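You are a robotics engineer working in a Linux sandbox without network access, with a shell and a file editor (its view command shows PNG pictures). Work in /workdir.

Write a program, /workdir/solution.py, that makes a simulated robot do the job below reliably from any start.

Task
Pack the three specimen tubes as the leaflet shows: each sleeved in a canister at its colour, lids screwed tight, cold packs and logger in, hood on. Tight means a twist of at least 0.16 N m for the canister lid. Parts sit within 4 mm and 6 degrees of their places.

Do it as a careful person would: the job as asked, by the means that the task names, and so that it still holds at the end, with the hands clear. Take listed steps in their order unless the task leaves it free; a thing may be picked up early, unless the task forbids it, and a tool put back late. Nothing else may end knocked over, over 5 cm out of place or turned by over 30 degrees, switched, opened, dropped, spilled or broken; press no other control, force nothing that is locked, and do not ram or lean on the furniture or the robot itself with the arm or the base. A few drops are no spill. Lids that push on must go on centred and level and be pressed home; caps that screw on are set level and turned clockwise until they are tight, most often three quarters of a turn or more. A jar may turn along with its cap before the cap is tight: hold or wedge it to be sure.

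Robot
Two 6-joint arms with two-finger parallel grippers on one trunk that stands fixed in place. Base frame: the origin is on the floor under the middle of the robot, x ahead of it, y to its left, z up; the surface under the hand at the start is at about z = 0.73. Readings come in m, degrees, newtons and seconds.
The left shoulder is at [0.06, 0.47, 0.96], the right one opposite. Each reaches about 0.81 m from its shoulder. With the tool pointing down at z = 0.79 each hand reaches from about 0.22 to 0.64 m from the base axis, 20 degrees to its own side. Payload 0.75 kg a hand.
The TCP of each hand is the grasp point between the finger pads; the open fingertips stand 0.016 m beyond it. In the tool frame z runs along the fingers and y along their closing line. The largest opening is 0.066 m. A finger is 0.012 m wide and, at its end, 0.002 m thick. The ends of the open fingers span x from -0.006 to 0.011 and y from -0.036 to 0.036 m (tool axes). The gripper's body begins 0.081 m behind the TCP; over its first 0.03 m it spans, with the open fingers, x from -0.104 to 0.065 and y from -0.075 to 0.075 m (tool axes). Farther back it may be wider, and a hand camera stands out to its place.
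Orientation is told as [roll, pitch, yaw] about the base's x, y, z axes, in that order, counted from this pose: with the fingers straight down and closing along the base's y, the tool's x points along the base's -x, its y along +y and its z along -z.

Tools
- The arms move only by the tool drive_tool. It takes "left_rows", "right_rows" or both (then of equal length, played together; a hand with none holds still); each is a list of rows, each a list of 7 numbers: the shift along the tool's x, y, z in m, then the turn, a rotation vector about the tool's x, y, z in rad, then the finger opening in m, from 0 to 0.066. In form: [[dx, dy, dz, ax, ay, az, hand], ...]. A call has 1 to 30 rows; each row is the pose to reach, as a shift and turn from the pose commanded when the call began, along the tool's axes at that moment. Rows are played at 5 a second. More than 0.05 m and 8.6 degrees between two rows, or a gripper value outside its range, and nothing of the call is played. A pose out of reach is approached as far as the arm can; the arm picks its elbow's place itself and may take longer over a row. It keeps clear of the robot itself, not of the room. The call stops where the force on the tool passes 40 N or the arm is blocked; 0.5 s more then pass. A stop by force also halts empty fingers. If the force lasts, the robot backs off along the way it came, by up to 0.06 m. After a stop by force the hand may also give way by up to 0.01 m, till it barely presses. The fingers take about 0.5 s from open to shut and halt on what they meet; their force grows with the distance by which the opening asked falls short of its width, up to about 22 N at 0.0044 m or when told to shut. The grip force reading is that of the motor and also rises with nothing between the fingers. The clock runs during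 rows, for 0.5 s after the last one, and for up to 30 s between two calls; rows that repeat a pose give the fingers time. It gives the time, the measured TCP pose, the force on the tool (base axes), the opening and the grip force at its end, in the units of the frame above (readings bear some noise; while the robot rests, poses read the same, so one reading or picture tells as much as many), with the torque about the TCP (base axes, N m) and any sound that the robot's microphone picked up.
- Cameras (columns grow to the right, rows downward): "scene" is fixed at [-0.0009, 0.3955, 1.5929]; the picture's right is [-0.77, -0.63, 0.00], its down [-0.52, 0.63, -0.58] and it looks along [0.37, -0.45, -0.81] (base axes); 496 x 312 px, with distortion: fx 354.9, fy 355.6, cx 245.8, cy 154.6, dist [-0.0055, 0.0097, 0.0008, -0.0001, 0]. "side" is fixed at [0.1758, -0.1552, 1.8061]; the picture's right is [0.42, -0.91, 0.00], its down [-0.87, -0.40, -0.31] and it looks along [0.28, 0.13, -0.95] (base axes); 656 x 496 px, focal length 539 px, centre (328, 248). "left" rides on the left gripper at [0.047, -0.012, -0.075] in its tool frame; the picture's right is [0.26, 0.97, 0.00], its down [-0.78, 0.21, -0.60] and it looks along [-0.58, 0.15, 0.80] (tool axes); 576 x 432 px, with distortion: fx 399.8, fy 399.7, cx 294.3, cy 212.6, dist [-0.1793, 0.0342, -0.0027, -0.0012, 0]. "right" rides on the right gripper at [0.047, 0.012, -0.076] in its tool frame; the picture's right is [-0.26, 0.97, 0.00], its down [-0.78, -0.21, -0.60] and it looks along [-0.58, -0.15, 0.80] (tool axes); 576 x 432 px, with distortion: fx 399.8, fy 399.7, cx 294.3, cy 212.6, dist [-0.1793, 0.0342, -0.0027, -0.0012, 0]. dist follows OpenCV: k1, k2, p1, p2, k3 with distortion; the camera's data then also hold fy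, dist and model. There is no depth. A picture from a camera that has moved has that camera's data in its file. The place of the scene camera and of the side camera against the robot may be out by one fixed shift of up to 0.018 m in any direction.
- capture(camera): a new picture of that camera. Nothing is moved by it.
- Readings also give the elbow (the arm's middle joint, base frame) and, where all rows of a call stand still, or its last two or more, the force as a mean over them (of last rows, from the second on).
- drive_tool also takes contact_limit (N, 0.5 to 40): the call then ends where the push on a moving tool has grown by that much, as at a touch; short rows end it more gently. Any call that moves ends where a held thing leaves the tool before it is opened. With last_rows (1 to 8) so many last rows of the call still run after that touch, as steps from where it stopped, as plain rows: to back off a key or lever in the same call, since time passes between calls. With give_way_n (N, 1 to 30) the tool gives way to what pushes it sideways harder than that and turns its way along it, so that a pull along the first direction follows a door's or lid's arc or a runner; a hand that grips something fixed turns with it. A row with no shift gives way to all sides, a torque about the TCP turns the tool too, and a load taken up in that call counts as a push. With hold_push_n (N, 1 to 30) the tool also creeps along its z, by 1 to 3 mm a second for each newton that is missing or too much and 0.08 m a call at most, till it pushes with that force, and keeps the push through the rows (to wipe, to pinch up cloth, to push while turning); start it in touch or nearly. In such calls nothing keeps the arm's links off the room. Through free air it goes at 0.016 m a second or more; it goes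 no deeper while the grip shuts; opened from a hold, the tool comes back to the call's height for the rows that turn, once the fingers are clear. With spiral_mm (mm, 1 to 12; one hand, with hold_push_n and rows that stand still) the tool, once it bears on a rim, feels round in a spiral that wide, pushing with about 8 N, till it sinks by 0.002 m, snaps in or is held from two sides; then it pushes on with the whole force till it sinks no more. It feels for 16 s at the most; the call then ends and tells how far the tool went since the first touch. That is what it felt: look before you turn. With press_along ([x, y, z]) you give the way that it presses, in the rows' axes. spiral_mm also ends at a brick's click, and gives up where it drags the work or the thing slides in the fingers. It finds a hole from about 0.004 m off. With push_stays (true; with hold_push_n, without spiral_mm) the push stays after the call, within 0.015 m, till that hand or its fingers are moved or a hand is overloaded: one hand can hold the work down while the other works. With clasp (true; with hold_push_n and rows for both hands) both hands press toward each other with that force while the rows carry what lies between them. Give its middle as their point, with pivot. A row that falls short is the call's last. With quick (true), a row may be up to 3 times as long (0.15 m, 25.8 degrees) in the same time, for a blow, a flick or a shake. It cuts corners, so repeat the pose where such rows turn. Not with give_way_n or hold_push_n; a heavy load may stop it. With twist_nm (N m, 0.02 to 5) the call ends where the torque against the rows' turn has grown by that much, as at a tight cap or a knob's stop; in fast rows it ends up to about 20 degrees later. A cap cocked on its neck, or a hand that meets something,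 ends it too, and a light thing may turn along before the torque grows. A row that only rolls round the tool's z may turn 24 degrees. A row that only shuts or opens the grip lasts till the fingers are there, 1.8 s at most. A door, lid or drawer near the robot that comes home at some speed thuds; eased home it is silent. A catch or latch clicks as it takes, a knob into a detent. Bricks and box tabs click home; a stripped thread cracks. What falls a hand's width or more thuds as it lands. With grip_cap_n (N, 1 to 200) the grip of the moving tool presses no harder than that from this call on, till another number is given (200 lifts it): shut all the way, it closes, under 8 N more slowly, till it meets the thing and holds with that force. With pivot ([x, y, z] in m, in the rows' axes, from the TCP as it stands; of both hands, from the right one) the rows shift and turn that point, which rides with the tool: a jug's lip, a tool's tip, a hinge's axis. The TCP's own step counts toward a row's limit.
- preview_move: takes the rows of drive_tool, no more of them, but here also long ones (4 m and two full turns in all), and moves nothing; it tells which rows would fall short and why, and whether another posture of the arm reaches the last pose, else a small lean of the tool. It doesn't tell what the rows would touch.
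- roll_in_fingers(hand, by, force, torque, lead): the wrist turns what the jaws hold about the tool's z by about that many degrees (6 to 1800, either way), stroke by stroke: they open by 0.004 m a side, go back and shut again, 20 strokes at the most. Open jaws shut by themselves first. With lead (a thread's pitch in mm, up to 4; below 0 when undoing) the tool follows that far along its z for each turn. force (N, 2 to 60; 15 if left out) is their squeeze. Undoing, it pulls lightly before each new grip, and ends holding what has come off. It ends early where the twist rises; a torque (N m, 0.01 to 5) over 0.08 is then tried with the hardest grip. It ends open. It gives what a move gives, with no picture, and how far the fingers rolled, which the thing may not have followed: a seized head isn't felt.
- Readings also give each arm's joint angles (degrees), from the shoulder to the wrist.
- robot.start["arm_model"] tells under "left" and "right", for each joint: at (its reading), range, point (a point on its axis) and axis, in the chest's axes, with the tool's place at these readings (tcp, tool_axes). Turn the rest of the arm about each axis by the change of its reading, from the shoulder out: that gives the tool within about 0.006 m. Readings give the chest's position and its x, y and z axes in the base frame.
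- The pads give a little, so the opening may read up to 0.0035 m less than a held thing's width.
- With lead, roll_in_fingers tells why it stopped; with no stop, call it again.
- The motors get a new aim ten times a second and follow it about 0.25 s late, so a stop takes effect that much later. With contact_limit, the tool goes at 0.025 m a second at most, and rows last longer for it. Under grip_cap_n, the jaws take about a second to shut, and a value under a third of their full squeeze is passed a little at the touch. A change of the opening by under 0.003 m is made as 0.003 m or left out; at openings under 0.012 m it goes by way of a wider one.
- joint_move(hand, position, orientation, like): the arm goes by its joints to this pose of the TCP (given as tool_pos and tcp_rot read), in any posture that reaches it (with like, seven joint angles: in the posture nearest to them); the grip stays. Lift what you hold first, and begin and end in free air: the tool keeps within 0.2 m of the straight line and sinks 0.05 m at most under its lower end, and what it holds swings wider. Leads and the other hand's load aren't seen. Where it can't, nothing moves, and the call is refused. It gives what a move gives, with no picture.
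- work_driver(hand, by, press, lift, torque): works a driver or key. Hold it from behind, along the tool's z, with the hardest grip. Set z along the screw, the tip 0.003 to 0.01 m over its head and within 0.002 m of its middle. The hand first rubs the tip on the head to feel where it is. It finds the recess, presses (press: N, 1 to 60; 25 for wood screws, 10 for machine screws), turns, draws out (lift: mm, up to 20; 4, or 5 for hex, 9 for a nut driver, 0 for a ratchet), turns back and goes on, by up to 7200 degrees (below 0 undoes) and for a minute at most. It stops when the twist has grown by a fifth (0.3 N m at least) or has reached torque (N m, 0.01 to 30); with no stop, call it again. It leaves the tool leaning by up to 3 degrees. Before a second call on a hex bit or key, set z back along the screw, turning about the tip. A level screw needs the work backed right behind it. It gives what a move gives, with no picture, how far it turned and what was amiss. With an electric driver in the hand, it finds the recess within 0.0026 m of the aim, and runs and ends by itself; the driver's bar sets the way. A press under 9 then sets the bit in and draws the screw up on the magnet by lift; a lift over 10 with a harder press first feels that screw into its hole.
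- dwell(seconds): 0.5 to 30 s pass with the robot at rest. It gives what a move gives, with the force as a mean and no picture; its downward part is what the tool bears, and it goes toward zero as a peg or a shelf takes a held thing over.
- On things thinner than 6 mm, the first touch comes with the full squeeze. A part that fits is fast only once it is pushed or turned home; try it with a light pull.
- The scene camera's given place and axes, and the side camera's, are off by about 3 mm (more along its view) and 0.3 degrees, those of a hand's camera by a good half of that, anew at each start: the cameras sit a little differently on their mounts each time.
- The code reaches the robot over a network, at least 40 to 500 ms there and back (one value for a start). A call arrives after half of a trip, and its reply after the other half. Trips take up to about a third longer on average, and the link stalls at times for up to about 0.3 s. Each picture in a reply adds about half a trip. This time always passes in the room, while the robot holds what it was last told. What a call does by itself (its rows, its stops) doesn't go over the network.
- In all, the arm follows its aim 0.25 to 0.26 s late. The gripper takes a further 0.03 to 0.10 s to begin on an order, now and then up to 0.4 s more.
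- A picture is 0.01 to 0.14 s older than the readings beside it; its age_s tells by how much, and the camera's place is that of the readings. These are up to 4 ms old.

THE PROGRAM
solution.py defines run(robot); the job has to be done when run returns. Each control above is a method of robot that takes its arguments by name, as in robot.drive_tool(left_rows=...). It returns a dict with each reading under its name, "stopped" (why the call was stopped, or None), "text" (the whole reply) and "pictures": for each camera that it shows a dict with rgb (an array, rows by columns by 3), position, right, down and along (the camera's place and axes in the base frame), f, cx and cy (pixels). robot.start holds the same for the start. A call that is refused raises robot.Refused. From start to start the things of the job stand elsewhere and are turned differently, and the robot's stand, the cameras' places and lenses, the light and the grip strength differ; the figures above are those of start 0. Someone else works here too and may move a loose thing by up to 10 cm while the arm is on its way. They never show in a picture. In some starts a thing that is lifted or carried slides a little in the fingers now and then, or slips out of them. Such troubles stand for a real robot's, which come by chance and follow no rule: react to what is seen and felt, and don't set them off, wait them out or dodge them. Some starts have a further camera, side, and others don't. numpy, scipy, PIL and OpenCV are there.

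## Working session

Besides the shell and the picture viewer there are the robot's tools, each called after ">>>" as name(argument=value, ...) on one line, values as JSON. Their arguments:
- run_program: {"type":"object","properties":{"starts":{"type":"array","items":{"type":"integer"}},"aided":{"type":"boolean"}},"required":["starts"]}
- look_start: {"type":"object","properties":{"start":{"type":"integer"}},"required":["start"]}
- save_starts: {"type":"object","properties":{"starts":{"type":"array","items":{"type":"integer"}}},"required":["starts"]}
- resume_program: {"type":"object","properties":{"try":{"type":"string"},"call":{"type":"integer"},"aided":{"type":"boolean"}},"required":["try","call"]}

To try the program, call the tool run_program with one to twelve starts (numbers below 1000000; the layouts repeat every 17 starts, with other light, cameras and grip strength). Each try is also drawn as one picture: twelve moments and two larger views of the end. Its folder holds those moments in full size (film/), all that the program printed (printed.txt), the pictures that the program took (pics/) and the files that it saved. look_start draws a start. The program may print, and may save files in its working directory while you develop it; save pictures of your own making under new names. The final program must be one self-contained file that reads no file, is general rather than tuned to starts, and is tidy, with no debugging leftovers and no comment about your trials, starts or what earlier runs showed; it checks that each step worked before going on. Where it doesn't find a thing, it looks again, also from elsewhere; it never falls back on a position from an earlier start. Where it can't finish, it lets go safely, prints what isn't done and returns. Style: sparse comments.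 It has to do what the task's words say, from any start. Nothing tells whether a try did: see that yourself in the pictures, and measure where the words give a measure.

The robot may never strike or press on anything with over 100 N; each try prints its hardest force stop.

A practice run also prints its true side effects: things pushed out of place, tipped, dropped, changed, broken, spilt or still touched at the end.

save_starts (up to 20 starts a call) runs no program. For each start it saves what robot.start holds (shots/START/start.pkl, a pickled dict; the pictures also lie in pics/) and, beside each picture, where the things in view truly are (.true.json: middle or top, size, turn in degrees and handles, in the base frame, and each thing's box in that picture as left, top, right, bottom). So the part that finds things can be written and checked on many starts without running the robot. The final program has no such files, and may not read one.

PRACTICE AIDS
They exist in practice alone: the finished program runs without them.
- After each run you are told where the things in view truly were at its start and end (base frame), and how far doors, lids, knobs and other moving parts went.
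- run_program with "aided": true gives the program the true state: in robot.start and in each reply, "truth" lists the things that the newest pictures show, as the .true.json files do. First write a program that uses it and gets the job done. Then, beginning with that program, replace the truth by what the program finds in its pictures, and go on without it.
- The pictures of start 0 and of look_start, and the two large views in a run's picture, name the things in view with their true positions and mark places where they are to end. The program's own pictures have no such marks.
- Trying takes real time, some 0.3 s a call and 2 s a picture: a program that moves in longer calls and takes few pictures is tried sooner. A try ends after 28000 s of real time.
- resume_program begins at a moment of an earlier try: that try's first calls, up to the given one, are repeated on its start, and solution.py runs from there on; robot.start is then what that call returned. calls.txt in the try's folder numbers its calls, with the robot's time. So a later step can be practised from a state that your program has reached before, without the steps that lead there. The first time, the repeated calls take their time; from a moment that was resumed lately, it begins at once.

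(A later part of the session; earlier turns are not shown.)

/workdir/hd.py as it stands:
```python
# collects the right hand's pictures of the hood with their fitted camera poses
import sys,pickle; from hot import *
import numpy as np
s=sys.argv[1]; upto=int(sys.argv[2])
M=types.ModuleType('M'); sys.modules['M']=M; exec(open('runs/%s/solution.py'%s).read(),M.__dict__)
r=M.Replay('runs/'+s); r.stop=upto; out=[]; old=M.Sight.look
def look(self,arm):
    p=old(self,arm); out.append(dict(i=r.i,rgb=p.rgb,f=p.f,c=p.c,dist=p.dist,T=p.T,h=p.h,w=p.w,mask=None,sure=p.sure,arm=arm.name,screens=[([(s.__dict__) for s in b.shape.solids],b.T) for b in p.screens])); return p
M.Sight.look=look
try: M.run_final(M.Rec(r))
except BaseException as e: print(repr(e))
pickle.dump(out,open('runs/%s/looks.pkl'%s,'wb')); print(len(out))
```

```bash
cd /workdir && sed -n 1,574p src/e_see.py
```

```text
# ---------------------------------------------------------------- seeing

TABLE_HEIGHT = 0.73
ZONE = np.array([[-0.275, -0.56], [0.15, 0.52]])
ON_TABLE = np.array([[TABLE_FRONT * MM, ZONE[0, 1] - 0.03], [ZONE[1, 0], TABLE_LEFT * MM + 0.004]])
LEVELS = vec(0, MAT_TOP, RACK_FLOOR, TRAY_FLOOR, TRAY_TOP) * MM
LOOSE = covariance((3, 3, 3), (6, 6, 6))
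HOLLOW = 0.125
FLIPS = pose(R=np.array([EYE, rx(math.pi), ry(math.pi), rz(math.pi)]))
SLID = covariance((2.5, 2.5, 0.2), (0.3, 0.3, 5))
SHIFTED = covariance((3, 3, 1), (1, 1, 4))
RACKED = covariance((2, 2, 0.5), (1, 1, 2))


def overhead(pic, xs, ys, z):
    """Pixels and tones of a level plane."""
    uv = pic.project(grid(xs, ys, [z])).reshape(len(xs), len(ys), 2)
    return uv, tone(pic.sample(uv)).astype(np.float32)


def find_bench(pic):
    """The world's pose in the base frame, from the green mat and the tray's holes, and how well they match."""
    cell = 0.004
    xs, ys = np.arange(-0.1, 1.05, cell), np.arange(-0.9, 0.9, cell)
    uv, shade = overhead(pic, xs, ys, TABLE_HEIGHT + MAT_TOP * MM)
    green = np.clip((shade[..., 2] / 2 - 0.75 * shade[..., 1] - 0.05) / 0.06, 0, 1) * pic.within(uv)
    light = np.maximum(overhead(pic, xs, ys, TABLE_HEIGHT + TRAY_TOP * MM)[1][..., 0], 4.4)
    cells = grid(np.arange(-75, 76), np.arange(-125, 126), [0]) * cell
    best = (-1, None)
    for yaw in np.arange(-20, 20.1, 1) * DEG:
        local = cells @ rz(yaw)
        beyond = MAT.shape.solids[0].distance(local + MAT_TOP * MM * EZ)
        tray = (np.abs(local[:, :2]) < (0.074, 0.111)).all(1)
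        mat = np.where(tray, -1.0, np.where(beyond < 1e-6, 1.0, -2.0 * (beyond < 0.05)))
        face = np.min([hole.distance(local[tray] + 0.05 * EZ) for hole in tray_shape(COLOURS).holes], 0) > 0.001
        holes = np.zeros(len(cells))
        holes[tray] = face - face.mean()
        mat, holes = (t.reshape(151, 251).astype(np.float32) for t in (mat, holes))
        score = (cv2.matchTemplate(green.astype(np.float32), mat, cv2.TM_CCORR) / np.sum(mat > 0)
                 + cv2.matchTemplate(light, holes, cv2.TM_CCORR) / np.sum(holes ** 2) / 2)
        i, j = np.unravel_index(score.argmax(), score.shape)
        if score[i, j] > best[0]:
            best = (score[i, j], pose((xs[i + 75], ys[j + 125], TABLE_HEIGHT), rz(yaw)))
    return best[1], best[0]


def likeness(seen, expected):
    chroma = 0.16 + 0.3 * norm(expected[..., 1:])
    d = seen - expected
    light = d[..., 0] / np.where(d[..., 0] < 0, 0.8, 0.6)
    return np.exp(-0.5 * (light ** 2 + (norm(d[..., 1:]) / chroma) ** 2))


def resting(kind, up):
    T = levelled(pose(), up if up[2] > -1 else unit(up + 1e-9 * EY))
    return shifted(T, kind.height(T) * EZ)


def ground(xy):
    """Height of what a part would lie on."""
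    x, y = xy[..., 0] / MM, xy[..., 1] / MM
    mat = (x > MAT_X[0]) & (x < MAT_X[1]) & (y > MAT_Y[0]) & (y < MAT_Y[1])
    return np.where((np.abs(x) < 76) & (np.abs(y) < 113), TRAY_TOP, mat * MAT_TOP) * MM


class Sight:
    """What is known of the bench, and the ways to learn more from pictures."""

    def __init__(self):
        self.tray = Body(tray_shape(COLOURS), slop=0.25 * MM)
        self.fixtures = [self.tray, MAT, TABLE] + RACKS
        self.parts = []
        self.stencils = {}

    def bodies(self, pic, *extra):
        return list(dict.fromkeys(self.fixtures + self.parts + pic.screens + list(extra)))

    def look(self, arm):
        """A picture from the hand's camera, placed by the fixtures that it shows."""
        pic = Picture(arm.robot.capture(camera=arm.name)['pictures'][arm.name])
        arm.sharpen(pic.read @ inv(arm.read_mount), 0.01)
        self.place_camera(pic, arm)
        return pic

    def place_camera(self, pic, arm):
        pic.q = arm.q
        expected, H = arm.camera(arm.q)
        doubt = H @ arm.doubt @ H.T + VIEW_NOISE
        prior = np.linalg.inv(doubt)
        others = arm.other.bodies(grow=4.0)
        own = gripper_shape(round(arm.width, 3), 2.5)

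        def put(T):
            pic.T, pic.screens = T, others + [Body(own, T @ inv(arm.mount))]

        put(expected)
        spread = pic.f[0] * (np.trace(doubt[3:, 3:]) + np.trace(doubt[:3, :3]) / 0.09) ** 0.5
        wide = spread > 10
        fits = []
        for T in self.sweep(pic, min(2 * spread, 72)) if wide else [expected]:
            put(T)
            stages = [covariance(5, 0.7), covariance(2.5, 0.3), covariance(1, 0.1)] if wide else [doubt]
            for stage in stages:
                outline = Outline(pic, self.bodies(pic), self.fixtures, 7.0)
                if len(outline) < 25:
                    break
                d, A, support = align([(outline, -outline.rates(pic, pic.T[:3, 3]), pic)], prior,
                                      gap(pic.T, expected), stage)
                put(nudged(pic.T, d))
            else:
                fits.append((support.mean(), support.sum(), pic.T, A))
        pic.support, count, T, A = max(fits, key=lambda fit: fit[0], default=(0, 0, expected, None))
        pic.sure = pic.support > 0.4 and count > (60 if wide else 15)
        put(T if pic.sure else expected)
        if pic.sure:
            arm.learn(arm.q, T, A, prior @ gap(T, expected))

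    def sweep(self, pic, reach):
        """The likeliest camera poses, by sliding and rolling the fixtures' outline over the picture."""
        outline = Outline(pic, self.bodies(pic), self.fixtures, 10.0)
        if len(outline) < 25:
            return []
        shade = tone(cv2.GaussianBlur(pic.rgb.astype(np.float32), (0, 0), 2)).astype(np.float32)
        slopes = [cv2.Sobel(shade, -1, 1, 0), cv2.Sobel(shade, -1, 0, 1)]
        shifts = grid(*[np.arange(-reach, reach + 1, 3)] * 2)
        found = []
        for roll in np.arange(-4, 4.1) * min(reach / 30, 2) * DEG:
            T = pic.T @ pose(R=rz(roll))
            uv = pic.project(outline.pts, T)[:, None] + shifts
            rise = sum(np.einsum('nkc,nc->nk', pic.sample(uv, slope), unit(outline.step) * outline.normal[:, k:k + 1])
                       for k, slope in enumerate(slopes))
            score = (np.tanh(1.5 * rise) * pic.within(uv)).sum(0)
            du, dv = shifts[score.argmax()] / pic.f
            found.append((score.max(), T @ pose(R=ry(-du) @ rx(dv))))
        return [T for _, T in sorted(found, key=lambda f: -f[0])[:3]]

    def fit(self, part, pics, doubt, rounds=2):
        """Moves a part to where its edges show; returns how well they do on all sides of it."""
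        start, prior = part.T, np.linalg.inv(doubt)
        for k in range(rounds):
            outlines = [(Outline(pic, self.bodies(pic, part), [part], 4.0, part in self.parts), pic) for pic in pics]
            terms = [(o, o.rates(pic, part.at), pic) for o, pic in outlines if len(o) > 5]
            part.seen = sum(len(term[0]) for term in terms)
            if part.seen < 12:
                return 0.0
            d, _, support = align(terms, prior, gap(part.T, start), doubt * 0.3 ** k)
            part.T = nudged(part.T, d)
        support = support * np.concatenate([np.ones(len(o)) if pic.mask is None else
                                            pic.sample(o.uv[None], pic.mask)[0] / 100 for o, _, pic in terms])
        outward = unit(np.vstack([J[:, :3] * np.sign(np.sum(J[:, :3] * (o.pts - part.at), 1))[:, None]
                                  for o, J, _ in terms])) @ part.T[:3, :3]
        sides = np.maximum(np.c_[outward, -outward], 0) ** 4
        shares = (support @ sides + support.mean()) / (sides.sum(0) + 1)
        return float(np.exp(np.log(shares + 1e-3).mean()))

    def colour_match(self, part, pics):
        """How well the pixels that a part should cover have its colours."""
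        found = []
        for pic in pics:
            uv = pic.project(apply(part.T, part.shape.corners))
            uv = uv if uv.min() > -900 else np.array([(0, 0), (pic.w, pic.h)])
            lo, hi = np.maximum(uv.min(0), 2), np.minimum(uv.max(0), (pic.w - 3, pic.h - 3))
            if (hi - lo).min() > 4:
                uv = grid(*(np.linspace(a, b, 22) for a, b in zip(lo, hi)))
                bodies = self.bodies(pic, part)
                _, colour, who = trace(bodies, pic.T[:3, 3], pic.rays(uv))
                on = who == bodies.index(part)
                found.append(likeness(tone(pic.sample(uv[None])[0]), tone(colour))[on])
        return np.concatenate(found).mean() if sum(map(len, found)) else 0.0

    def rest(self, part, pics):
        """Sets a part level on the surface under it where the pictures agree with that."""
        up = max(np.vstack([EYE, -EYE]), key=lambda axis: part.T[2, :3] @ axis)
        if part.kind.round and abs(up[2]) < 1:
            up = unit(part.T[2, :3] * (1, 1, 0))
        T = levelled(part.T, up)
        foot = T[2, 3] - part.kind.height(T)
        under = ground(apply(T, part.kind.skin * 0.8))
        sunk = [z for z in LEVELS[2:4] if any(norm(T[:2, 3] - vec(*p) * MM) < 0.004
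                                              for p in (POCKETS + SLOTS + [LOGGER_SLOT] if z > 0.02 else
                                                        TUBE_HOLES + RACK_SLOTS + [STAND]))]
        floor = sunk[0] if sunk and foot < sunk[0] + 0.01 else under.max()
        tilt = between(part.T[2, :3], up)
        if abs(foot - floor) < 4 * MM and tilt < (5 if sunk or np.ptp(under) == 0 else 2.5) * DEG:
            part.T = shifted(T, (floor - foot) * EZ)
            return self.fit(part, pics, SLID)
        propped = np.ptp(under) > 0 or clearance(apply(part.T, part.kind.skin), 0.0, RACKS + [self.tray]
                                                 + [p for p in self.parts if p is not part]) < 4 * MM
        return self.fit(part, pics, LOOSE * 0.3) * (0.9 if propped else 0.6)

    def judge(self, kind, T, pics, doubt=LOOSE):
        """A part fitted from a rough pose, and its merit."""
        part = Part(kind, T)
        if self.fit(part, pics, doubt) < 0.25:
            return 0.0, part
        edges = self.rest(part, pics)
        return edges * self.colour_match(part, pics) ** 0.5 * min(1.0, part.seen / 40), part

    def merit(self, part, pics, doubt):
        return self.fit(part, pics, doubt, 3) * self.colour_match(part, pics) ** 0.15 * min(1.0, part.seen / 40)

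    def strict_merit(self, part, pics):
        """The merit with more weight on colour; a box that comes out nearly level is also tried quite level."""
        def rated(T):
            part.T = T
            return self.merit(part, pics, LOOSE) * self.colour_match(part, pics) ** 0.35, part.T, part.seen

        found = [rated(part.T)]
        up = max(np.vstack([EYE, -EYE]), key=lambda axis: part.T[2, :3] @ axis)
        if not part.kind.round and found[0][0] > 0.25 and 4 * DEG < between(part.T[2, :3], up) < 20 * DEG:
            found.append(rated(levelled(part.T, up)))
        merit, part.T, part.seen = max(found, key=lambda f: f[0])
        return merit

    def best_fit(self, part, pics, starts, doubt, favour=0.04):
        """Fits a known part from each of some poses, until one does well; the first pose is favoured."""
        found = []
        for k, T in enumerate(starts):
            part.T = T
            merit = self.merit(part, pics, doubt)
            found.append((merit + favour * (k == 0), merit, part.T, part.seen))
            if found[-1][0] > 0.76:
                break
        _, merit, part.T, part.seen = max(found, key=lambda f: f[0])
        return merit

    def follow(self, body, pics, doubt):
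        """Updates the pose of something that can only have shifted a little."""
        T = body.T
        if self.fit(body, pics, doubt) < 0.4:
            body.T = T

    def has_slid(self, part, pic):
        """Whether a part fits a picture clearly better some way along one of its sides."""
        T = part.T
        starts = [shifted(T, length * MM * unit(axis * (1, 1, 0)))
                  for axis in T[:3, :3].T if abs(axis[2]) < 0.7 for length in (-13, 13, -26, 26)]
        self.best_fit(part, [pic], [T] + starts, SHIFTED, 0.08)
        there, part.T = part.at, T
        return norm(there - part.at) > 0.011

    def gone(self, pic):
        """The loose parts whose places a picture shows without them."""
        found = []
        for part in self.parts:
            if not part.holder and not part.placed:
                T = part.T
                merit = self.merit(part, [pic], SLID)
                if part.seen > 45 and merit < (0.38 if part.kind is HOOD else 0.2):
                    found.append(part)
                    note('gone', part.kind.name, show(T), round(merit, 2), part.seen)  #dev
                part.T = T
        return found

    def in_sight(self, part, pic, pts, normal):
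        """Which points on a face of a part a picture shows, if it shows that face."""
        rays = pts.reshape(-1, 3) - pic.T[:3, 3]
        clear = trace(self.bodies(pic, part), pic.T[:3, 3], unit(rays))[0] > norm(rays) - 0.004
        return clear.reshape(pts.shape[:-1]) & pic.within(pic.project(pts)) & (-unit(rays[0]) @ normal > 0.3)

    def hollowness(self, part, T, pic):
        """Evidence that the opening is where a pose has it: the shade then bends on the way out from the middle."""
        hole = part.shape.holes[0]
        rim, end = (hole.half[0] + part.shape.hi[0]) / 2, np.sign(hole.middle[2])
        spokes = rz(np.arange(96) * math.pi / 48)[:, None, :, 0] * np.linspace(rim - 0.012, rim + 0.001, 27)[:, None]
        pts = apply(T, spokes + end * part.kind.half * EZ)
        seen = self.in_sight(part, pic, pts[2::4, 1::3], end * T[:3, 2]).all(1)
        if seen.sum() <= 12:
            return 0.0
        light = tone(pic.sample(pic.project(pts)))[..., 0].reshape(24, 4, 9, 3).mean((1, 3))[seen]
        bend = np.median(np.ptp(light - np.linspace(light[:, 0], light[:, -1], 9).T, axis=1))
        return np.clip(math.log(bend / HOLLOW + 1e-6), -1.5, 1.5)

    def glow(self, part, T, pic):
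        """Evidence that the logger's display is where a pose has it: it is lighter than the rest of that face."""
        pts = apply(T, grid(np.arange(-6, 7, 2), [-8], np.r_[20:27, -14:0:2]) * MM).reshape(7, 2, 7, 3).swapaxes(0, 1)
        pts = pts.reshape(2, -1, 3)
        seen = self.in_sight(part, pic, pts, -T[:3, 1])
        if seen.sum(1).min() < 16:
            return 0.0
        display, case = (np.median(light[on]) for light, on in zip(tone(pic.sample(pic.project(pts)))[..., 0], seen))
        return np.clip((display - case - 0.35) / 0.2, -1.5, 1.5)

    def lettering(self, part, T, pic):
        """Evidence that a cold pack's top is where a pose has it: the white letters below it make a band less blue."""
        side = np.sign(T[:3, 1] @ (pic.T[:3, 3] - T[:3, 3]))
        pts = apply(T, grid(np.arange(-25, 26, 2), [9 * side], np.arange(8, 29, 2)) * MM).reshape(26, 11, 3)
        seen = self.in_sight(part, pic, pts, side * T[:3, 1]).all(1)
        if seen.sum() < 10:
            return 0.0
        red = np.log(pic.sample(pic.project(pts))[seen, :, 0] + 20).mean(0)
< truncated lines 294-331 >
...n self.stencils:
            above = Picture(dict(rgb=np.zeros((400, 400, 3)), f=1200, cx=200, cy=200, position=EZ,
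                                 right=EX, down=-EY, along=-EZ))
            part = Part(kind, resting(kind, up))
            outline = Outline(above, [part, Body(MAT.shape, pose(-MAT_TOP * MM * EZ), 0.0)], [part], 3.0)
            outline.keep(norm(outline.pts[:, :2]) < 0.06)
            outline.keep(np.linspace(0, len(outline) - 1, 24).astype(int))
            across = outline.normal[:, None] * (1, -1) * vec(-2.5, 2.5)[:, None] * MM
            self.stencils[key] = (outline.pts[:, None, :2] + across, outline.sides, outline.inner,
                                  np.median(outline.pts[:, 2]))
        return self.stencils[key]

    def unexplained(self, pic):
        """A mask of the picture that is low on known edges and parts, and nil where something is in the way."""
        bodies = self.bodies(pic)
        uv = grid(np.arange(3, pic.h, 6), np.arange(3, pic.w, 6))[:, ::-1]
        who = trace(bodies, pic.T[:3, 3], pic.rays(uv))[2]
        worth = np.array([0 if b.slop is None else 50 if b in self.parts else 100 for b in bodies] + [100], np.uint8)
        mask = cv2.resize(worth[who].reshape(pic.h // 6, -1), (pic.w, pic.h), interpolation=cv2.INTER_NEAREST)
        for u, v in Outline(pic, bodies, self.fixtures, 4.0).uv:
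            cv2.circle(mask, (round(u), round(v)), 3, 50, -1)
        return mask

    def seeds(self, kind, up, pic, box, floor):
        """Scores and rough poses at which a picture may show a part that rests this way up."""
        pts, tones, inner, height = self.stencil(kind, up)
        cell, rim = 0.002, 33
        xs, ys = (np.arange(a - rim * cell, b + rim * cell, cell) for a, b in box.T)
        uv, shade = overhead(pic, xs, ys, floor + height)
        worth, shade = (pic.sample(uv, pic.mask) * pic.within(uv)).ravel() / 100, shade.reshape(-1, 3)
        distinct, which = np.unique(tones.reshape(-1, 3).round(1) * inner.reshape(-1, 1), axis=0, return_inverse=True)
        like = np.array([likeness(shade, t) ** 0.5 if t.any() else np.ones(len(shade)) for t in distinct], np.float32)
        which = which.reshape(-1, 2)
        cells = grid(np.arange(rim, len(xs) - rim), np.arange(rim, len(ys) - rim)) @ (len(ys), 1)
        cells = cells[pic.within(uv).ravel()[cells]]

        def scores(at, steps, picked):
            total = 0.0
            for (i, j), (a, b) in zip(steps[picked], which[picked]):
                edge = np.minimum(norm(shade[at + i] - shade[at + j]) / 0.35, 1)
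                total = total + like[a, at + i] * like[b, at + j] * edge * np.minimum(worth[at + i], worth[at + j])
            return total / len(steps[picked])

        found = []
        for yaw in np.arange(0, 1 if kind.round and up[2] else 90 if kind is CANISTER and up[2] else 180, 7.5) * DEG:
            steps = np.round(pts @ rz(yaw)[:2, :2].T / cell).astype(int) @ (len(ys), 1)
            colour = sum(like[a, cells + i] * like[b, cells + j] * worth[cells + i]
                         for (i, j), (a, b) in zip(steps[::4], which[::4]))
            best = cells[colour > 1.5]
            best = best[np.argsort(-scores(best, steps, slice(1, None, 4)))[:400]]
            score = scores(best, steps, slice(None))
            for k in np.argsort(-score)[:40]:
                xy = vec(xs[best[k] // len(ys)], ys[best[k] % len(ys)])
                if score[k] > 0.25 and abs(ground(xy) - floor) < 0.01:
                    found.append((score[k], xy, yaw, up))
        return found

    def relief(self, xs, ys, without=()):
        """Heights of what is known to stand on a grid."""
        sky = vec(xs.mean(), ys.mean(), 30)
        rays = unit(grid(xs, ys, [0]) - sky)
        bodies = [b for b in self.fixtures + [p for p in self.parts if not p.holder] if b not in without]
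        return np.maximum(sky[2] + rays[:, 2] * trace(bodies, sky, rays)[0], 0).reshape(len(xs), -1)

    def evened(self, pic):
        """A copy of a picture without shadows and colour cast, with coarse maps of the known tones and depths."""
        uv = grid(np.arange(1.5, pic.h, 4), np.arange(1.5, pic.w, 4))[:, ::-1]
        far, colour, who = trace(self.bodies(pic), pic.T[:3, 3], pic.rays(uv))
        seen = tone(cv2.resize(pic.rgb, (pic.w // 4, pic.h // 4), interpolation=cv2.INTER_AREA))
        on = (who >= 0).reshape(*seen.shape[:2], 1)
        even, cast = copy.copy(pic), 0.0
        even.known, even.far = np.where(on, tone(colour).reshape(seen.shape), seen), far.reshape(seen.shape[:2])
        for reach in (20, 8, 8):
            trust = on * likeness(seen - cast, even.known)[..., None] ** 2
            sums = cv2.GaussianBlur(np.dstack([trust * (seen - even.known), trust]), (0, 0), reach)
            cast = (sums[..., :3] + 0.05 * cast) / (sums[..., 3:] + 0.05)
        gain = cv2.resize(np.exp(-cast @ np.linalg.inv(TONE_AXES).T), (pic.w, pic.h))
        even.rgb = np.clip((pic.rgb + 20.0) * gain - 20, 0, 255).astype(np.uint8)
        return even

    def surprise(self, kind, pic):
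        """Coarse maps of how much better than what is known each solid of a kind explains an evened picture."""
        seen = tone(cv2.resize(pic.rgb, pic.far.shape[::-1], interpolation=cv2.INTER_AREA))
        like = np.array([np.maximum(likeness(seen, tone(s.top)), likeness(seen, tone(s.wall)))
                         for s in kind.shape.solids])
        return np.log((like + 0.05) / (likeness(seen, pic.known) + 0.05))

    def rummage(self, kind, pics, box):
        """Rough poses at which the pictures may show a part that has tumbled and leans on something."""
        rng, cell, size = np.random.default_rng(0), 0.003, kind.shape.hi
        xs, ys = (np.arange(a - 0.09, b + 0.09, cell) for a, b in box.T)
        reliefs = cv2.erode(self.relief(xs, ys, RACKS), np.ones((5, 5))), cv2.dilate(self.relief(xs, ys), None)
        surprises = [self.surprise(kind, pic) for pic in pics]
        core = grid((-0.8, 0, 0.8), (-0.8, 0, 0.8), np.linspace(-0.9, 0.9, 5))
        core[:, :2] *= np.where(core[:, :2].all(1) & kind.round, 0.7, 1)[:, None]
        core *= size
        solid = np.argmin([s.distance(core) for s in kind.shape.solids], 0)

        def rate(T):
            """Sets poses down, and tells how much of the pictures each explains."""
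            T[:, :2, 3] = np.clip(T[:, :2, 3], *box)
            pts = apply(T, 1.15 * core)
            i, j = np.moveaxis(np.round((pts[..., :2] - (xs[0], ys[0])) / cell).astype(int), -1, 0)
            low, high = ((relief[i, j] - pts[..., 2]).max(1) for relief in reliefs)
            T[:, 2, 3] += np.clip(0, low - 0.002, high + 0.004)
            pts, total = apply(T, core), 0.0
            for pic, maps in zip(pics, surprises):
                uv, eye = pic.project(pts), pic.T[:3, 3]
                u, v = np.moveaxis(np.clip(uv, 0, (pic.w - 1, pic.h - 1)).astype(int) // 4, -1, 0)
                shown = pic.within(uv) & (norm(pts - eye) < pic.far[v, u] + 0.012)
                area = np.abs(unit(T[:, :3, 3] - eye)[:, None] @ T[:, :3, :3])[:, 0] @ unit(1 / size)
                total = total + area ** 0.5 * (maps[solid, v, u] * shown).mean(1)
            return total

        def scatter(T, count, shift, turn):
            T = T[rng.integers(len(T), size=count)]
            turns = Rotation.from_rotvec(rng.normal(0, turn * DEG, (count, 3))).as_matrix()
            return pose(T[:, :3, 3] + rng.normal(0, shift * MM, (count, 3)), turns @ T[:, :3, :3])

        places = grid(*(np.arange(a, b + 0.001, 0.005) for a, b in box.T), (0.01, 0.035))
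        batches = 6 + len(places) // 800
        rough = scatter(pose(places), 4000 * batches, 4, 150)
        scores, found = np.concatenate([rate(batch) for batch in np.split(rough, batches)]), []
        outlines = np.abs(rough[:, :3, :3] * size) @ np.ones(3)
        for _ in range(10):
            k = scores.argmax()
            near = (norm(rough[:, :3, 3] - rough[k, :3, 3]) < 0.015) & (norm(outlines - outlines[k]) < 0.012)
            T, score = rough[near], scores[near]
            for keep, shift, turn in ((8, 4, 15), (25, 3, 10), (15, 2, 6), (8, 1, 3)):
                T = scatter(T[np.argsort(-score)[:keep]], 600, shift, turn)
                score = rate(T)
            found.append((score.max(), T[score.argmax()]))
            scores[near] = -np.inf
        note('rummage', kind.name, [(round(score, 2), show(T)) for score, T in found])  #dev
        return [T for score, T in found if score > max(0.1, 0.5 * max(f[0] for f in found))]

    def hunt_tumbled(self, kind, pics, box):
        """Adds a part that shows in the pictures in any pose at all."""
        def judged(T, doubt):
            part = Part(kind, T)
            self.fit(part, pics, doubt)
            merit = self.strict_merit(part, pics)
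            corners = apply(part.T, kind.shape.corners)
            sunk = np.max(np.minimum(ground(corners), MAT_TOP * MM) - corners[:, 2])
            note('  tumbled', round(merit, 2), part.seen, show(part.T), round(sunk / MM))  #dev
            return merit * (not self.overlaps(part)) * np.interp(sunk / MM, (1.5, 6), (1, 0.75)), part

        pics = [self.evened(pic) for pic in pics]
        for pic in pics:
            pic.mask = self.unexplained(pic)
        found = sorted((judged(T, 3 * LOOSE) for T in self.rummage(kind, pics, np.clip(box, *ON_TABLE))),
                       key=lambda j: -j[0])
        found += [judged(T, LOOSE) for _, part in found[:2] for T in part.T @ FLIPS[1:2 if kind.round else 4]]
        for part in self.adopt(found, 1, least=0.42):
            part.vague = True
            return [part]
        return []

    def overlaps(self, part, nest=()):
        core = apply(part.T, np.vstack([part.kind.skin * 0.6, np.zeros(3)]))
        solid = np.min([hole.distance(core) for hole in self.tray.shape.holes], 0) > 0
        buried = part.kind is not HOOD and np.any(solid & (clearance(core[:, None], 0.0, [self.tray]) < 0))
        return buried or clearance(core, 0.0, [p for p in self.parts if p is not part and p not in nest]) < 0

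    def adopt(self, judged, count, nest=(), least=0.38):
        found = []
        for merit, part in sorted(judged, key=lambda j: -j[0]):
            if merit > least and len(found) < count and not self.overlaps(part, nest):
                self.parts.append(part)
                found.append(part)
                part.merit = merit
                part.vague = merit < 0.45 or (part.kind in (SLEEVE, LID, LOGGER) and part.T[2, 2] < 0.9)
        return found

    def hunt(self, kind, count, pics, ups, box=ZONE):
        """Adds up to count parts of a kind that show in the pictures, resting one of these ways up."""
        box, on_tray = np.clip(box, *ON_TABLE), np.clip(box, (-0.08, -0.12), (0.08, 0.12))
        seeds = []
        for pic in pics:
            pic.mask = self.unexplained(pic)
            for up, (area, floor) in itertools.product(ups, ((box, 4 * MM), (on_tray, TRAY_TOP * MM))):
                seeds += self.seeds(kind, up, pic, area, floor)
        tried, judged = [], []
        for score, xy, yaw, up in sorted(seeds, key=lambda seed: -seed[0]):
            if len(tried) >= 3 * count + 2 * len(ups):
                break
            T = pose(np.r_[xy, ground(xy)], rz(yaw)) @ resting(kind, up)
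            if any(u is up and norm(xy - at) < 0.02 for at, u in tried) or self.overlaps(Part(kind, T)):
                continue
            tried.append((xy, up))
            merit, part = self.judge_tilted(kind, T, pics)
            if merit > 0.15 and kind is not HOOD and (not up[2] or len(kind.turns) == 1):
                turns = [self.judge(kind, nudged(part.T, angle * DEG * np.eye(6)[5]), pics)
                         for angle in ((90, 180, 270) if kind is LID else (180,))]
                note('  flip', round(merit, 2), [round(m, 2) for m, _ in turns])  #dev
                merit, part = max((merit, part), *turns, key=lambda j: j[0])
            judged.append((merit, part))
            note('seed', kind.name, up, round(score, 2), round(merit, 2), show(part.T))  #dev
        for pic in pics:
            pic.mask = None
        return self.adopt(judged, count)

    def hunt_at_home(self, kind, count, pics):
        places = [pose((x * MM, y * MM, RACK_FLOOR * MM + kind.half), ACROSS) for x, y in HOMES.get(kind, [])]
        judged = [(*self.judge(kind, T, pics, doubt), T) for T in places for doubt in (LOOSE, RACKED)]
        note('homes', kind.name, [(round(float(m), 2), round(norm(p.at - T[:3, 3]) / MM)) for m, p, T in judged])  #dev
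        return self.adopt([(merit, part) for merit, part, T in judged
                           if norm(part.at - T[:3, 3]) < 4 * MM and self.cap_colour(part, pics)], count)

    def hunt_below(self, lost, pics):
        """Adds a lost part again if it has dropped straight down, or into the place that it was meant for."""
        kind, found = lost.kind, []
        floor = lost.kind.height(lost.T) + MAT_TOP * MM
        starts = [pose(np.r_[lost.at[:2], z], lost.T[:3, :3]) for z in np.arange(floor, lost.at[2] + 0.006, 0.008)[:12]]
        nest = [p for p in self.parts if p.placed and p.kind is not kind]
        for T in starts + ([lost.goal.seated(lost)] if lost.goal else []):
            part = Part(kind, T)
            merit = self.strict_merit(part, pics)
            holders = self.fixtures + [p for p in self.parts if not p.holder]
            if clearance(apply(part.T, kind.skin), 0.0, holders) < 3 * MM:
                found.append((merit, part))
        note('below', kind.name, [round(m, 2) for m, _ in found])  #dev
        return self.adopt(found, 1, nest, 0.55 if kind is HOOD else 0.38)

    def reconsider(self, part, pics):
        """Adds a part again as it best fits new pictures, whichever way up that is; None if they do not show it."""
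        kind, box = part.kind, part.at[:2] + [[-0.03], [0.03]]
        nest = [p for p in self.parts if p.placed and p.kind is not kind]
        least = 0.28 if self.merit(part, pics, LOOSE) > 0.5 else 0.38
        merit, known = self.strict_merit(part, pics), list(self.parts)
        rivals = [(merit + 0.05, part)] + [(p.merit, p) for p in self.hunt(kind, 1, pics, kind.ups, box)]
        self.parts = list(known)
        if max(merit for merit, _ in rivals) < 0.5:
            even = [self.evened(pic) for pic in pics]
            rivals = [(self.strict_merit(p, even) + 0.03, p) for _, p in rivals]
            rivals += [(p.merit, p) for p in self.hunt_tumbled(kind, pics, box)]
            self.parts = known
        note('  reconsider', [(show(p.T), round(m, 2)) for m, p in rivals])  #dev
        return next(iter(self.adopt(rivals, 1, nest, least)), None)

    def cap_colour(self, part, pics):
        """Whether a tube's cap has the colour of its kind; true of other parts."""
        return part.kind not in TUBES.values() or part.kind is max(
            TUBES.values(), key=lambda kind: self.colour_match(Part(kind, part.T), pics))
```

```bash
cd /workdir && sed -n 292,333p src/e_see.py; cat ed.py; cat /tmp/hd.py; cat n.sh; cat build.py
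```

```text
            return 0.0
        red = np.log(pic.sample(pic.project(pts))[seen, :, 0] + 20).mean(0)
        ridge = max(red[k] - max(red[:k].min(), red[k + 1:].min()) for k in range(3, 9))
        return np.clip((ridge - 0.06) / 0.05, -0.5, 1.5)

    def turn_about(self, part, pics):
        """Turns a part about if its opening, display or letters prove to be elsewhere; returns whether it did."""
        sign = {LOGGER: self.glow, PACK: self.lettering}.get(part.kind, self.hollowness)
        odds = part.odds + [sum(sign(part, T, pic) for pic in pics) for T in part.T @ FLIPS[:len(part.odds)]]
        best = int(odds.argmax()) if len(odds) else 0
        if len(odds): note('orient', part.kind.name, show(part.T), part.odds, odds)  #dev
        part.T = part.T @ FLIPS[best]
        part.odds = np.maximum(odds[np.arange(len(odds)) ^ best] - odds.max(initial=-np.inf), -3.5)
        return best > 0

    def read_labels(self, pics):
        """The colours of the labels beside the three pockets."""
        def match(labels):
            spots = [grid(LABEL_X + vec(-3, 0, 3), y + vec(-10, 0, 10), [TRAY_TOP]) * MM for _, y in POCKETS]
            return sum(np.sum(pic.within(uv) * likeness(tone(pic.sample(uv)), tone(vec(*COLOURS[name]))))
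                       for name, spot in zip(labels, spots) for pic in pics for uv in [pic.project(spot[None])])
        labels = max(itertools.permutations(COLOURS), key=match)
        self.tray.shape = tray_shape(labels)
        return labels

    def judge_tilted(self, kind, T, pics):
        """As judge, but a part at the mat's edge may also lean outward."""
        found = [self.judge(kind, T, pics)]
        top = T[:3, 3] + kind.height(T) * EZ
        for outward in (EX, -EX, EY, -EY):
            if kind is not HOOD and ground(top - 0.05 * outward) > ground(top + 0.01 * outward) == 0:
                leant = turned(shifted(T, (0.004 - ground(top)) * EZ), top, rot(np.cross(EZ, outward) * 13 * DEG))
                found += [self.judge(kind, leant @ pose(R=rz(yaw * DEG)), pics)
                          for yaw in ((0, 30, 60) if kind is CANISTER and T[2, 2] > 0.5 else (0,))]
        return max(found, key=lambda j: j[0])

    def stencil(self, kind, up):
        """Pairs of points across the edges of a resting part as seen from above, their tones and their height."""
        key = (kind.name, tuple(up))
        if key not in self.stencils:
            above = Picture(dict(rgb=np.zeros((400, 400, 3)), f=1200, cx=200, cy=200, position=EZ,
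                                 right=EX, down=-EY, along=-EZ))
def sub(f,old,new):
    s=open('/workdir/src/'+f).read(); assert s.count(old)==1,(f,s.count(old),old); open('/workdir/src/'+f,'w').write(s.replace(old,new))
def cut(f,a,b,new):
    s=open('/workdir/src/'+f).read(); i=s.index(a); j=s.index(b,i) if b else len(s); open('/workdir/src/'+f,'w').write(s[:i]+new+s[j:])
import sys,pickle,numpy as np,re,glob
for f in sys.argv[1:]:
    st,log=pickle.load(open(f+'/log.pkl','rb'))
    L=open(f+'/notes.txt').read().split('\n'); i0=L.index('STEP hood on'); n=0; last=None; print(f)
    for l in L[i0:]:
        if l.startswith('#'): last=int(l[1:].split()[0])
        if l.startswith('put hood'): arm=l.split()[2]; print('  ',l[:100])
        if 'down to' in l:
            n+=1
            if n<3 or 'down to 0' in l:
                rep=log[last-1][2]; print('     ',last,re.sub(' +',' ',l)[:75],rep[arm+'_joint angles'],rep[arm+'_moment'])
    print('   downs',n)
#!/bin/bash
grep -v '^#\|^servo\|^seed\|^homes\|flip\|^calib\|^move\|^found\|^settle\|^at grip' /workdir/runs/$1/notes.txt | sed 's/  */ /g'
import glob,sys,re
def source(dev=True,extra=None):
    s=''.join(open(f).read() for f in sorted(glob.glob('/workdir/src/[a-y]_*.py')))
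    if dev: s+='\n\n'+open('/workdir/src/z_dev.py').read()+('\n'+open(extra).read() if extra else '')
    else: s=''.join(l for l in s.splitlines(True) if not l.rstrip().endswith('#dev'))
    return s
if __name__=='__main__':
    a=sys.argv[1:]; s=source(a[:1]!=['final'],a[0] if a and a[0]!='final' else None); compile(s,'solution.py','exec'); open('/workdir/solution.py','w').write(s); print(len(s.splitlines()),'lines')
```

```bash
cd /workdir && python /tmp/hd.py runs/023_start* 2>&1 | cut -c1-220 | tail -90
```

```text
runs/023_start76
   put hood right 2 (0.0 0.0 107.0 | yaw 90.0 tilt 0.0) rise 0 tilt 51
      648  down to 2 miss [-1.5 -4.48 -8.9 ] [4.1 3.6 1.8] None [38.8, 52.6, 0.0, 50.5, 47.8, 52.9, -74.8] [0.19, 0.1, 0.24]
      655  down to 2 miss [-0.63 -3.6 -9.75] [-1. -0.8 0.9] None [38.9, 52.1, 0.0, 51.4, 48.0, 52.1, -75.0] [0.16, 0.15, 0.23]
      662  down to 0 miss [ 0.31 -2.77 -2.61] [-0.6 0.7 -1.4] None [38.9, 52.6, 0.0, 52.1, 48.4, 51.5, -76.2] [0.19, -0.14, -0.07]
   downs 5
runs/023_start77
   put hood right 2 (0.0 0.0 107.0 | yaw 90.0 tilt 0.0) rise 0 tilt 24
      691  down to 2 miss [-1.16 -0.78 -0.63] [ 4.4 3.1 -0.9] None [35.2, 44.5, 0.0, 55.9, 21.9, 66.5, -61.6] [-0.05, -0.02, 0.02]
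      692  down to 0 miss [-2.01 -1.65 -1.74] [5.6 3.9 0.4] None [35.1, 44.5, 0.0, 56.1, 22.2, 66.1, -62.2] [0.21, -0.04, 0.06]
   downs 2
runs/023_start78
   put hood right 2 (0.0 0.0 107.0 | yaw 90.0 tilt 0.0) rise 0 tilt 33
      623  down to 2 miss [-1.88 -0.23 -2.88] [ 5. 4.5 -0.4] None [37.5, 47.9, 0.0, 51.3, 30.6, 61.2, -65.9] [-0.02, 0.08, 0.07]
      624  down to 0 miss [-3.13 0.41 0.48] [ 8.6 5.1 -1.6] None [37.3, 48.1, 0.0, 51.9, 30.9, 60.5, -67.0] [0.05, -0.2, -0.07]
   downs 2
runs/023_start79
   put hood right 2 (0.0 0.0 107.0 | yaw 90.0 tilt 0.0) rise 0 tilt 44
      674  down to 2 miss [-1.03 -0.28 0.75] [ 6.3 2.6 -1.9] None [27.2, 49.8, 0.0, 53.7, 44.3, 61.8, 101.4] [-0.09, 0.03, 0.05]
      675  down to 0 miss [-0.66 -0.25 -0.13] [ 5.5 3. -1.1] None [27.2, 49.8, 0.0, 54.1, 44.5, 61.6, 100.7] [0.03, -0.03, 0.05]
   downs 2
runs/023_start80
   put hood right 2 (0.0 0.0 107.0 | yaw 90.0 tilt 0.0) rise 0 tilt 48
      603  down to 2 miss [-2.17 -3.03 -6.41] [6.2 3.8 2.5] None [39.0, 50.4, 0.0, 53.4, 46.0, 49.2, -74.1] [0.02, 0.42, 0.54]
      610  down to 2 miss [-1.47 -4.84 -7.74] [1.6 0.9 0.3] None [39.4, 49.4, 0.0, 55.0, 45.8, 47.7, -74.5] [0.25, -0.01, 0.11]
   put hood right 2 (0.0 0.0 107.0 | yaw 90.0 tilt 0.0) rise 0 tilt 48
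      660  down to 0 miss [-0.77 -1.58 -0.46] [-1.1 0. -2.4] None [39.5, 49.5, 0.0, 56.3, 45.8, 46.6, -75.1] [-0.02, -0.07, 0.03]
   downs 14
runs/023_start81
   put hood right 2 (0.0 0.0 107.0 | yaw 90.0 tilt 0.0) rise 0 tilt 27
      644  down to 2 miss [-1.46 -0.85 -0.62] [ 2.4 0.9 -2.7] None [35.4, 44.1, 0.0, 57.6, 23.1, 64.8, -60.2] [-0.03, -0.01, 0.01]
      645  down to 0 miss [-0.41 -1.09 -2.33] [-2.5 -1.5 -1.8] None [35.4, 44.1, 0.0, 57.7, 23.2, 64.8, -59.9] [0.02, -0.03, 0.0]
   downs 2
runs/023_start82
   put hood right 2 (0.0 0.0 107.0 | yaw 90.0 tilt 0.0) rise 0 tilt 39
      644  down to 2 miss [-1.68 -0.19 -0.43] [ 3.1 1.4 -1.7] None [36.2, 49.8, 0.0, 51.8, 34.5, 61.1, -66.1] [-0.14, 0.08, 0.15]
      645  down to 0 miss [-1.41 0.05 -2.33] [ 2.1 1.3 -1.2] None [36.2, 49.6, 0.0, 52.2, 34.6, 60.8, -66.1] [-0.16, 0.14, 0.21]
   downs 2
runs/023_start83
   put hood right 2 (0.0 0.0 107.0 | yaw 90.0 tilt 0.0) rise 0 tilt 56
      723  down to 2 miss [-0.63 -4.22 -0.77] [ 8.6 4.9 -2.6] None [29.1, 53.7, 0.0, 53.1, 62.4, 55.8, -88.4] [0.06, -0.04, 0.11]
      724  down to 0 miss [-0.12 -3.48 -3.08] [ 4.4 4.5 -0.9] None [29.2, 53.2, 0.0, 53.8, 62.4, 55.4, -88.9] [-0.05, 0.12, 0.42]
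   downs 2
runs/023_start84
   put hood right 2 (0.0 0.0 107.0 | yaw 90.0 tilt 0.0) rise 0 tilt 57
      711  down to 2 miss [-2.97 -4.03 -9.82] [4.3 2.3 2.7] None [29.0, 53.8, 0.0, 51.1, 61.8, 56.2, -83.8] [0.16, 0.19, 0.48]
      718  down to 2 miss [ -1.69 -3.26 -11.47] [-8.8 -2.7 0.4] None [29.3, 52.9, 0.0, 52.2, 61.4, 55.1, -83.3] [0.15, -0.05, -0.06]
   put hood right 2 (0.0 0.0 107.0 | yaw 90.0 tilt 0.0) rise 0 tilt 56
   put hood right 2 (0.0 0.0 107.0 | yaw 90.0 tilt 0.0) rise 0 tilt 51
      828  down to 0 miss [-1.44 -1.37 -2.67] [ 4.3 2.2 -1.4] None [28.5, 55.1, 0.0, 48.0, 56.4, 59.8, -80.0] [0.24, -0.07, 0.11]
   downs 24
runs/023_start86
   put hood right 2 (0.0 0.0 107.0 | yaw 90.0 tilt 0.0) rise 0 tilt 12
      649  down to 2 miss [-2.66 -0.32 -0.1 ] [ 0.2 1.7 -2.3] None [32.7, 42.0, 0.0, 57.7, 15.4, 74.3, -57.3] [0.21, -0.42, -0.12]
      650  down to 0 miss [-2.59 -0.32 -1.53] [ 1.2 0.6 -2.1] None [32.8, 42.0, 0.0, 57.8, 15.2, 74.2, -57.2] [0.15, -0.23, -0.18]
   downs 2
runs/023_start87
   put hood right 2 (0.0 0.0 107.0 | yaw 90.0 tilt 0.0) rise 0 tilt 15
      720  down to 2 miss [-0.85 -0.09 -2.64] [-3.9 -2.9 -2.8] None [33.1, 41.6, 0.0, 58.7, 15.2, 72.6, -60.1] [0.14, -0.16, 0.07]
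      721  down to 0 miss [-1.25 -0.32 -1.55] [-3.8 -1.7 -3.3] None [33.1, 41.6, 0.0, 59.3, 15.3, 71.9, -60.2] [0.16, -0.16, 0.07]
   downs 2
runs/023_start88
   put hood right 2 (0.0 0.0 107.0 | yaw 90.0 tilt 0.0) rise 0 tilt 12
      682  down to 2 miss [-1.36 -1.01 -1.27] [ 2.4 1.4 -1.3] None [35.1, 40.8, 0.0, 59.6, 10.2, 71.4, -61.2] [-0.01, -0.11, 0.0]
      683  down to 0 miss [-1.02 0.69 -0.86] [-2. -1.4 -3.9] None [35.1, 40.8, 0.0, 60.0, 10.0, 71.1, -61.2] [0.16, -0.18, -0.06]
   downs 2
```

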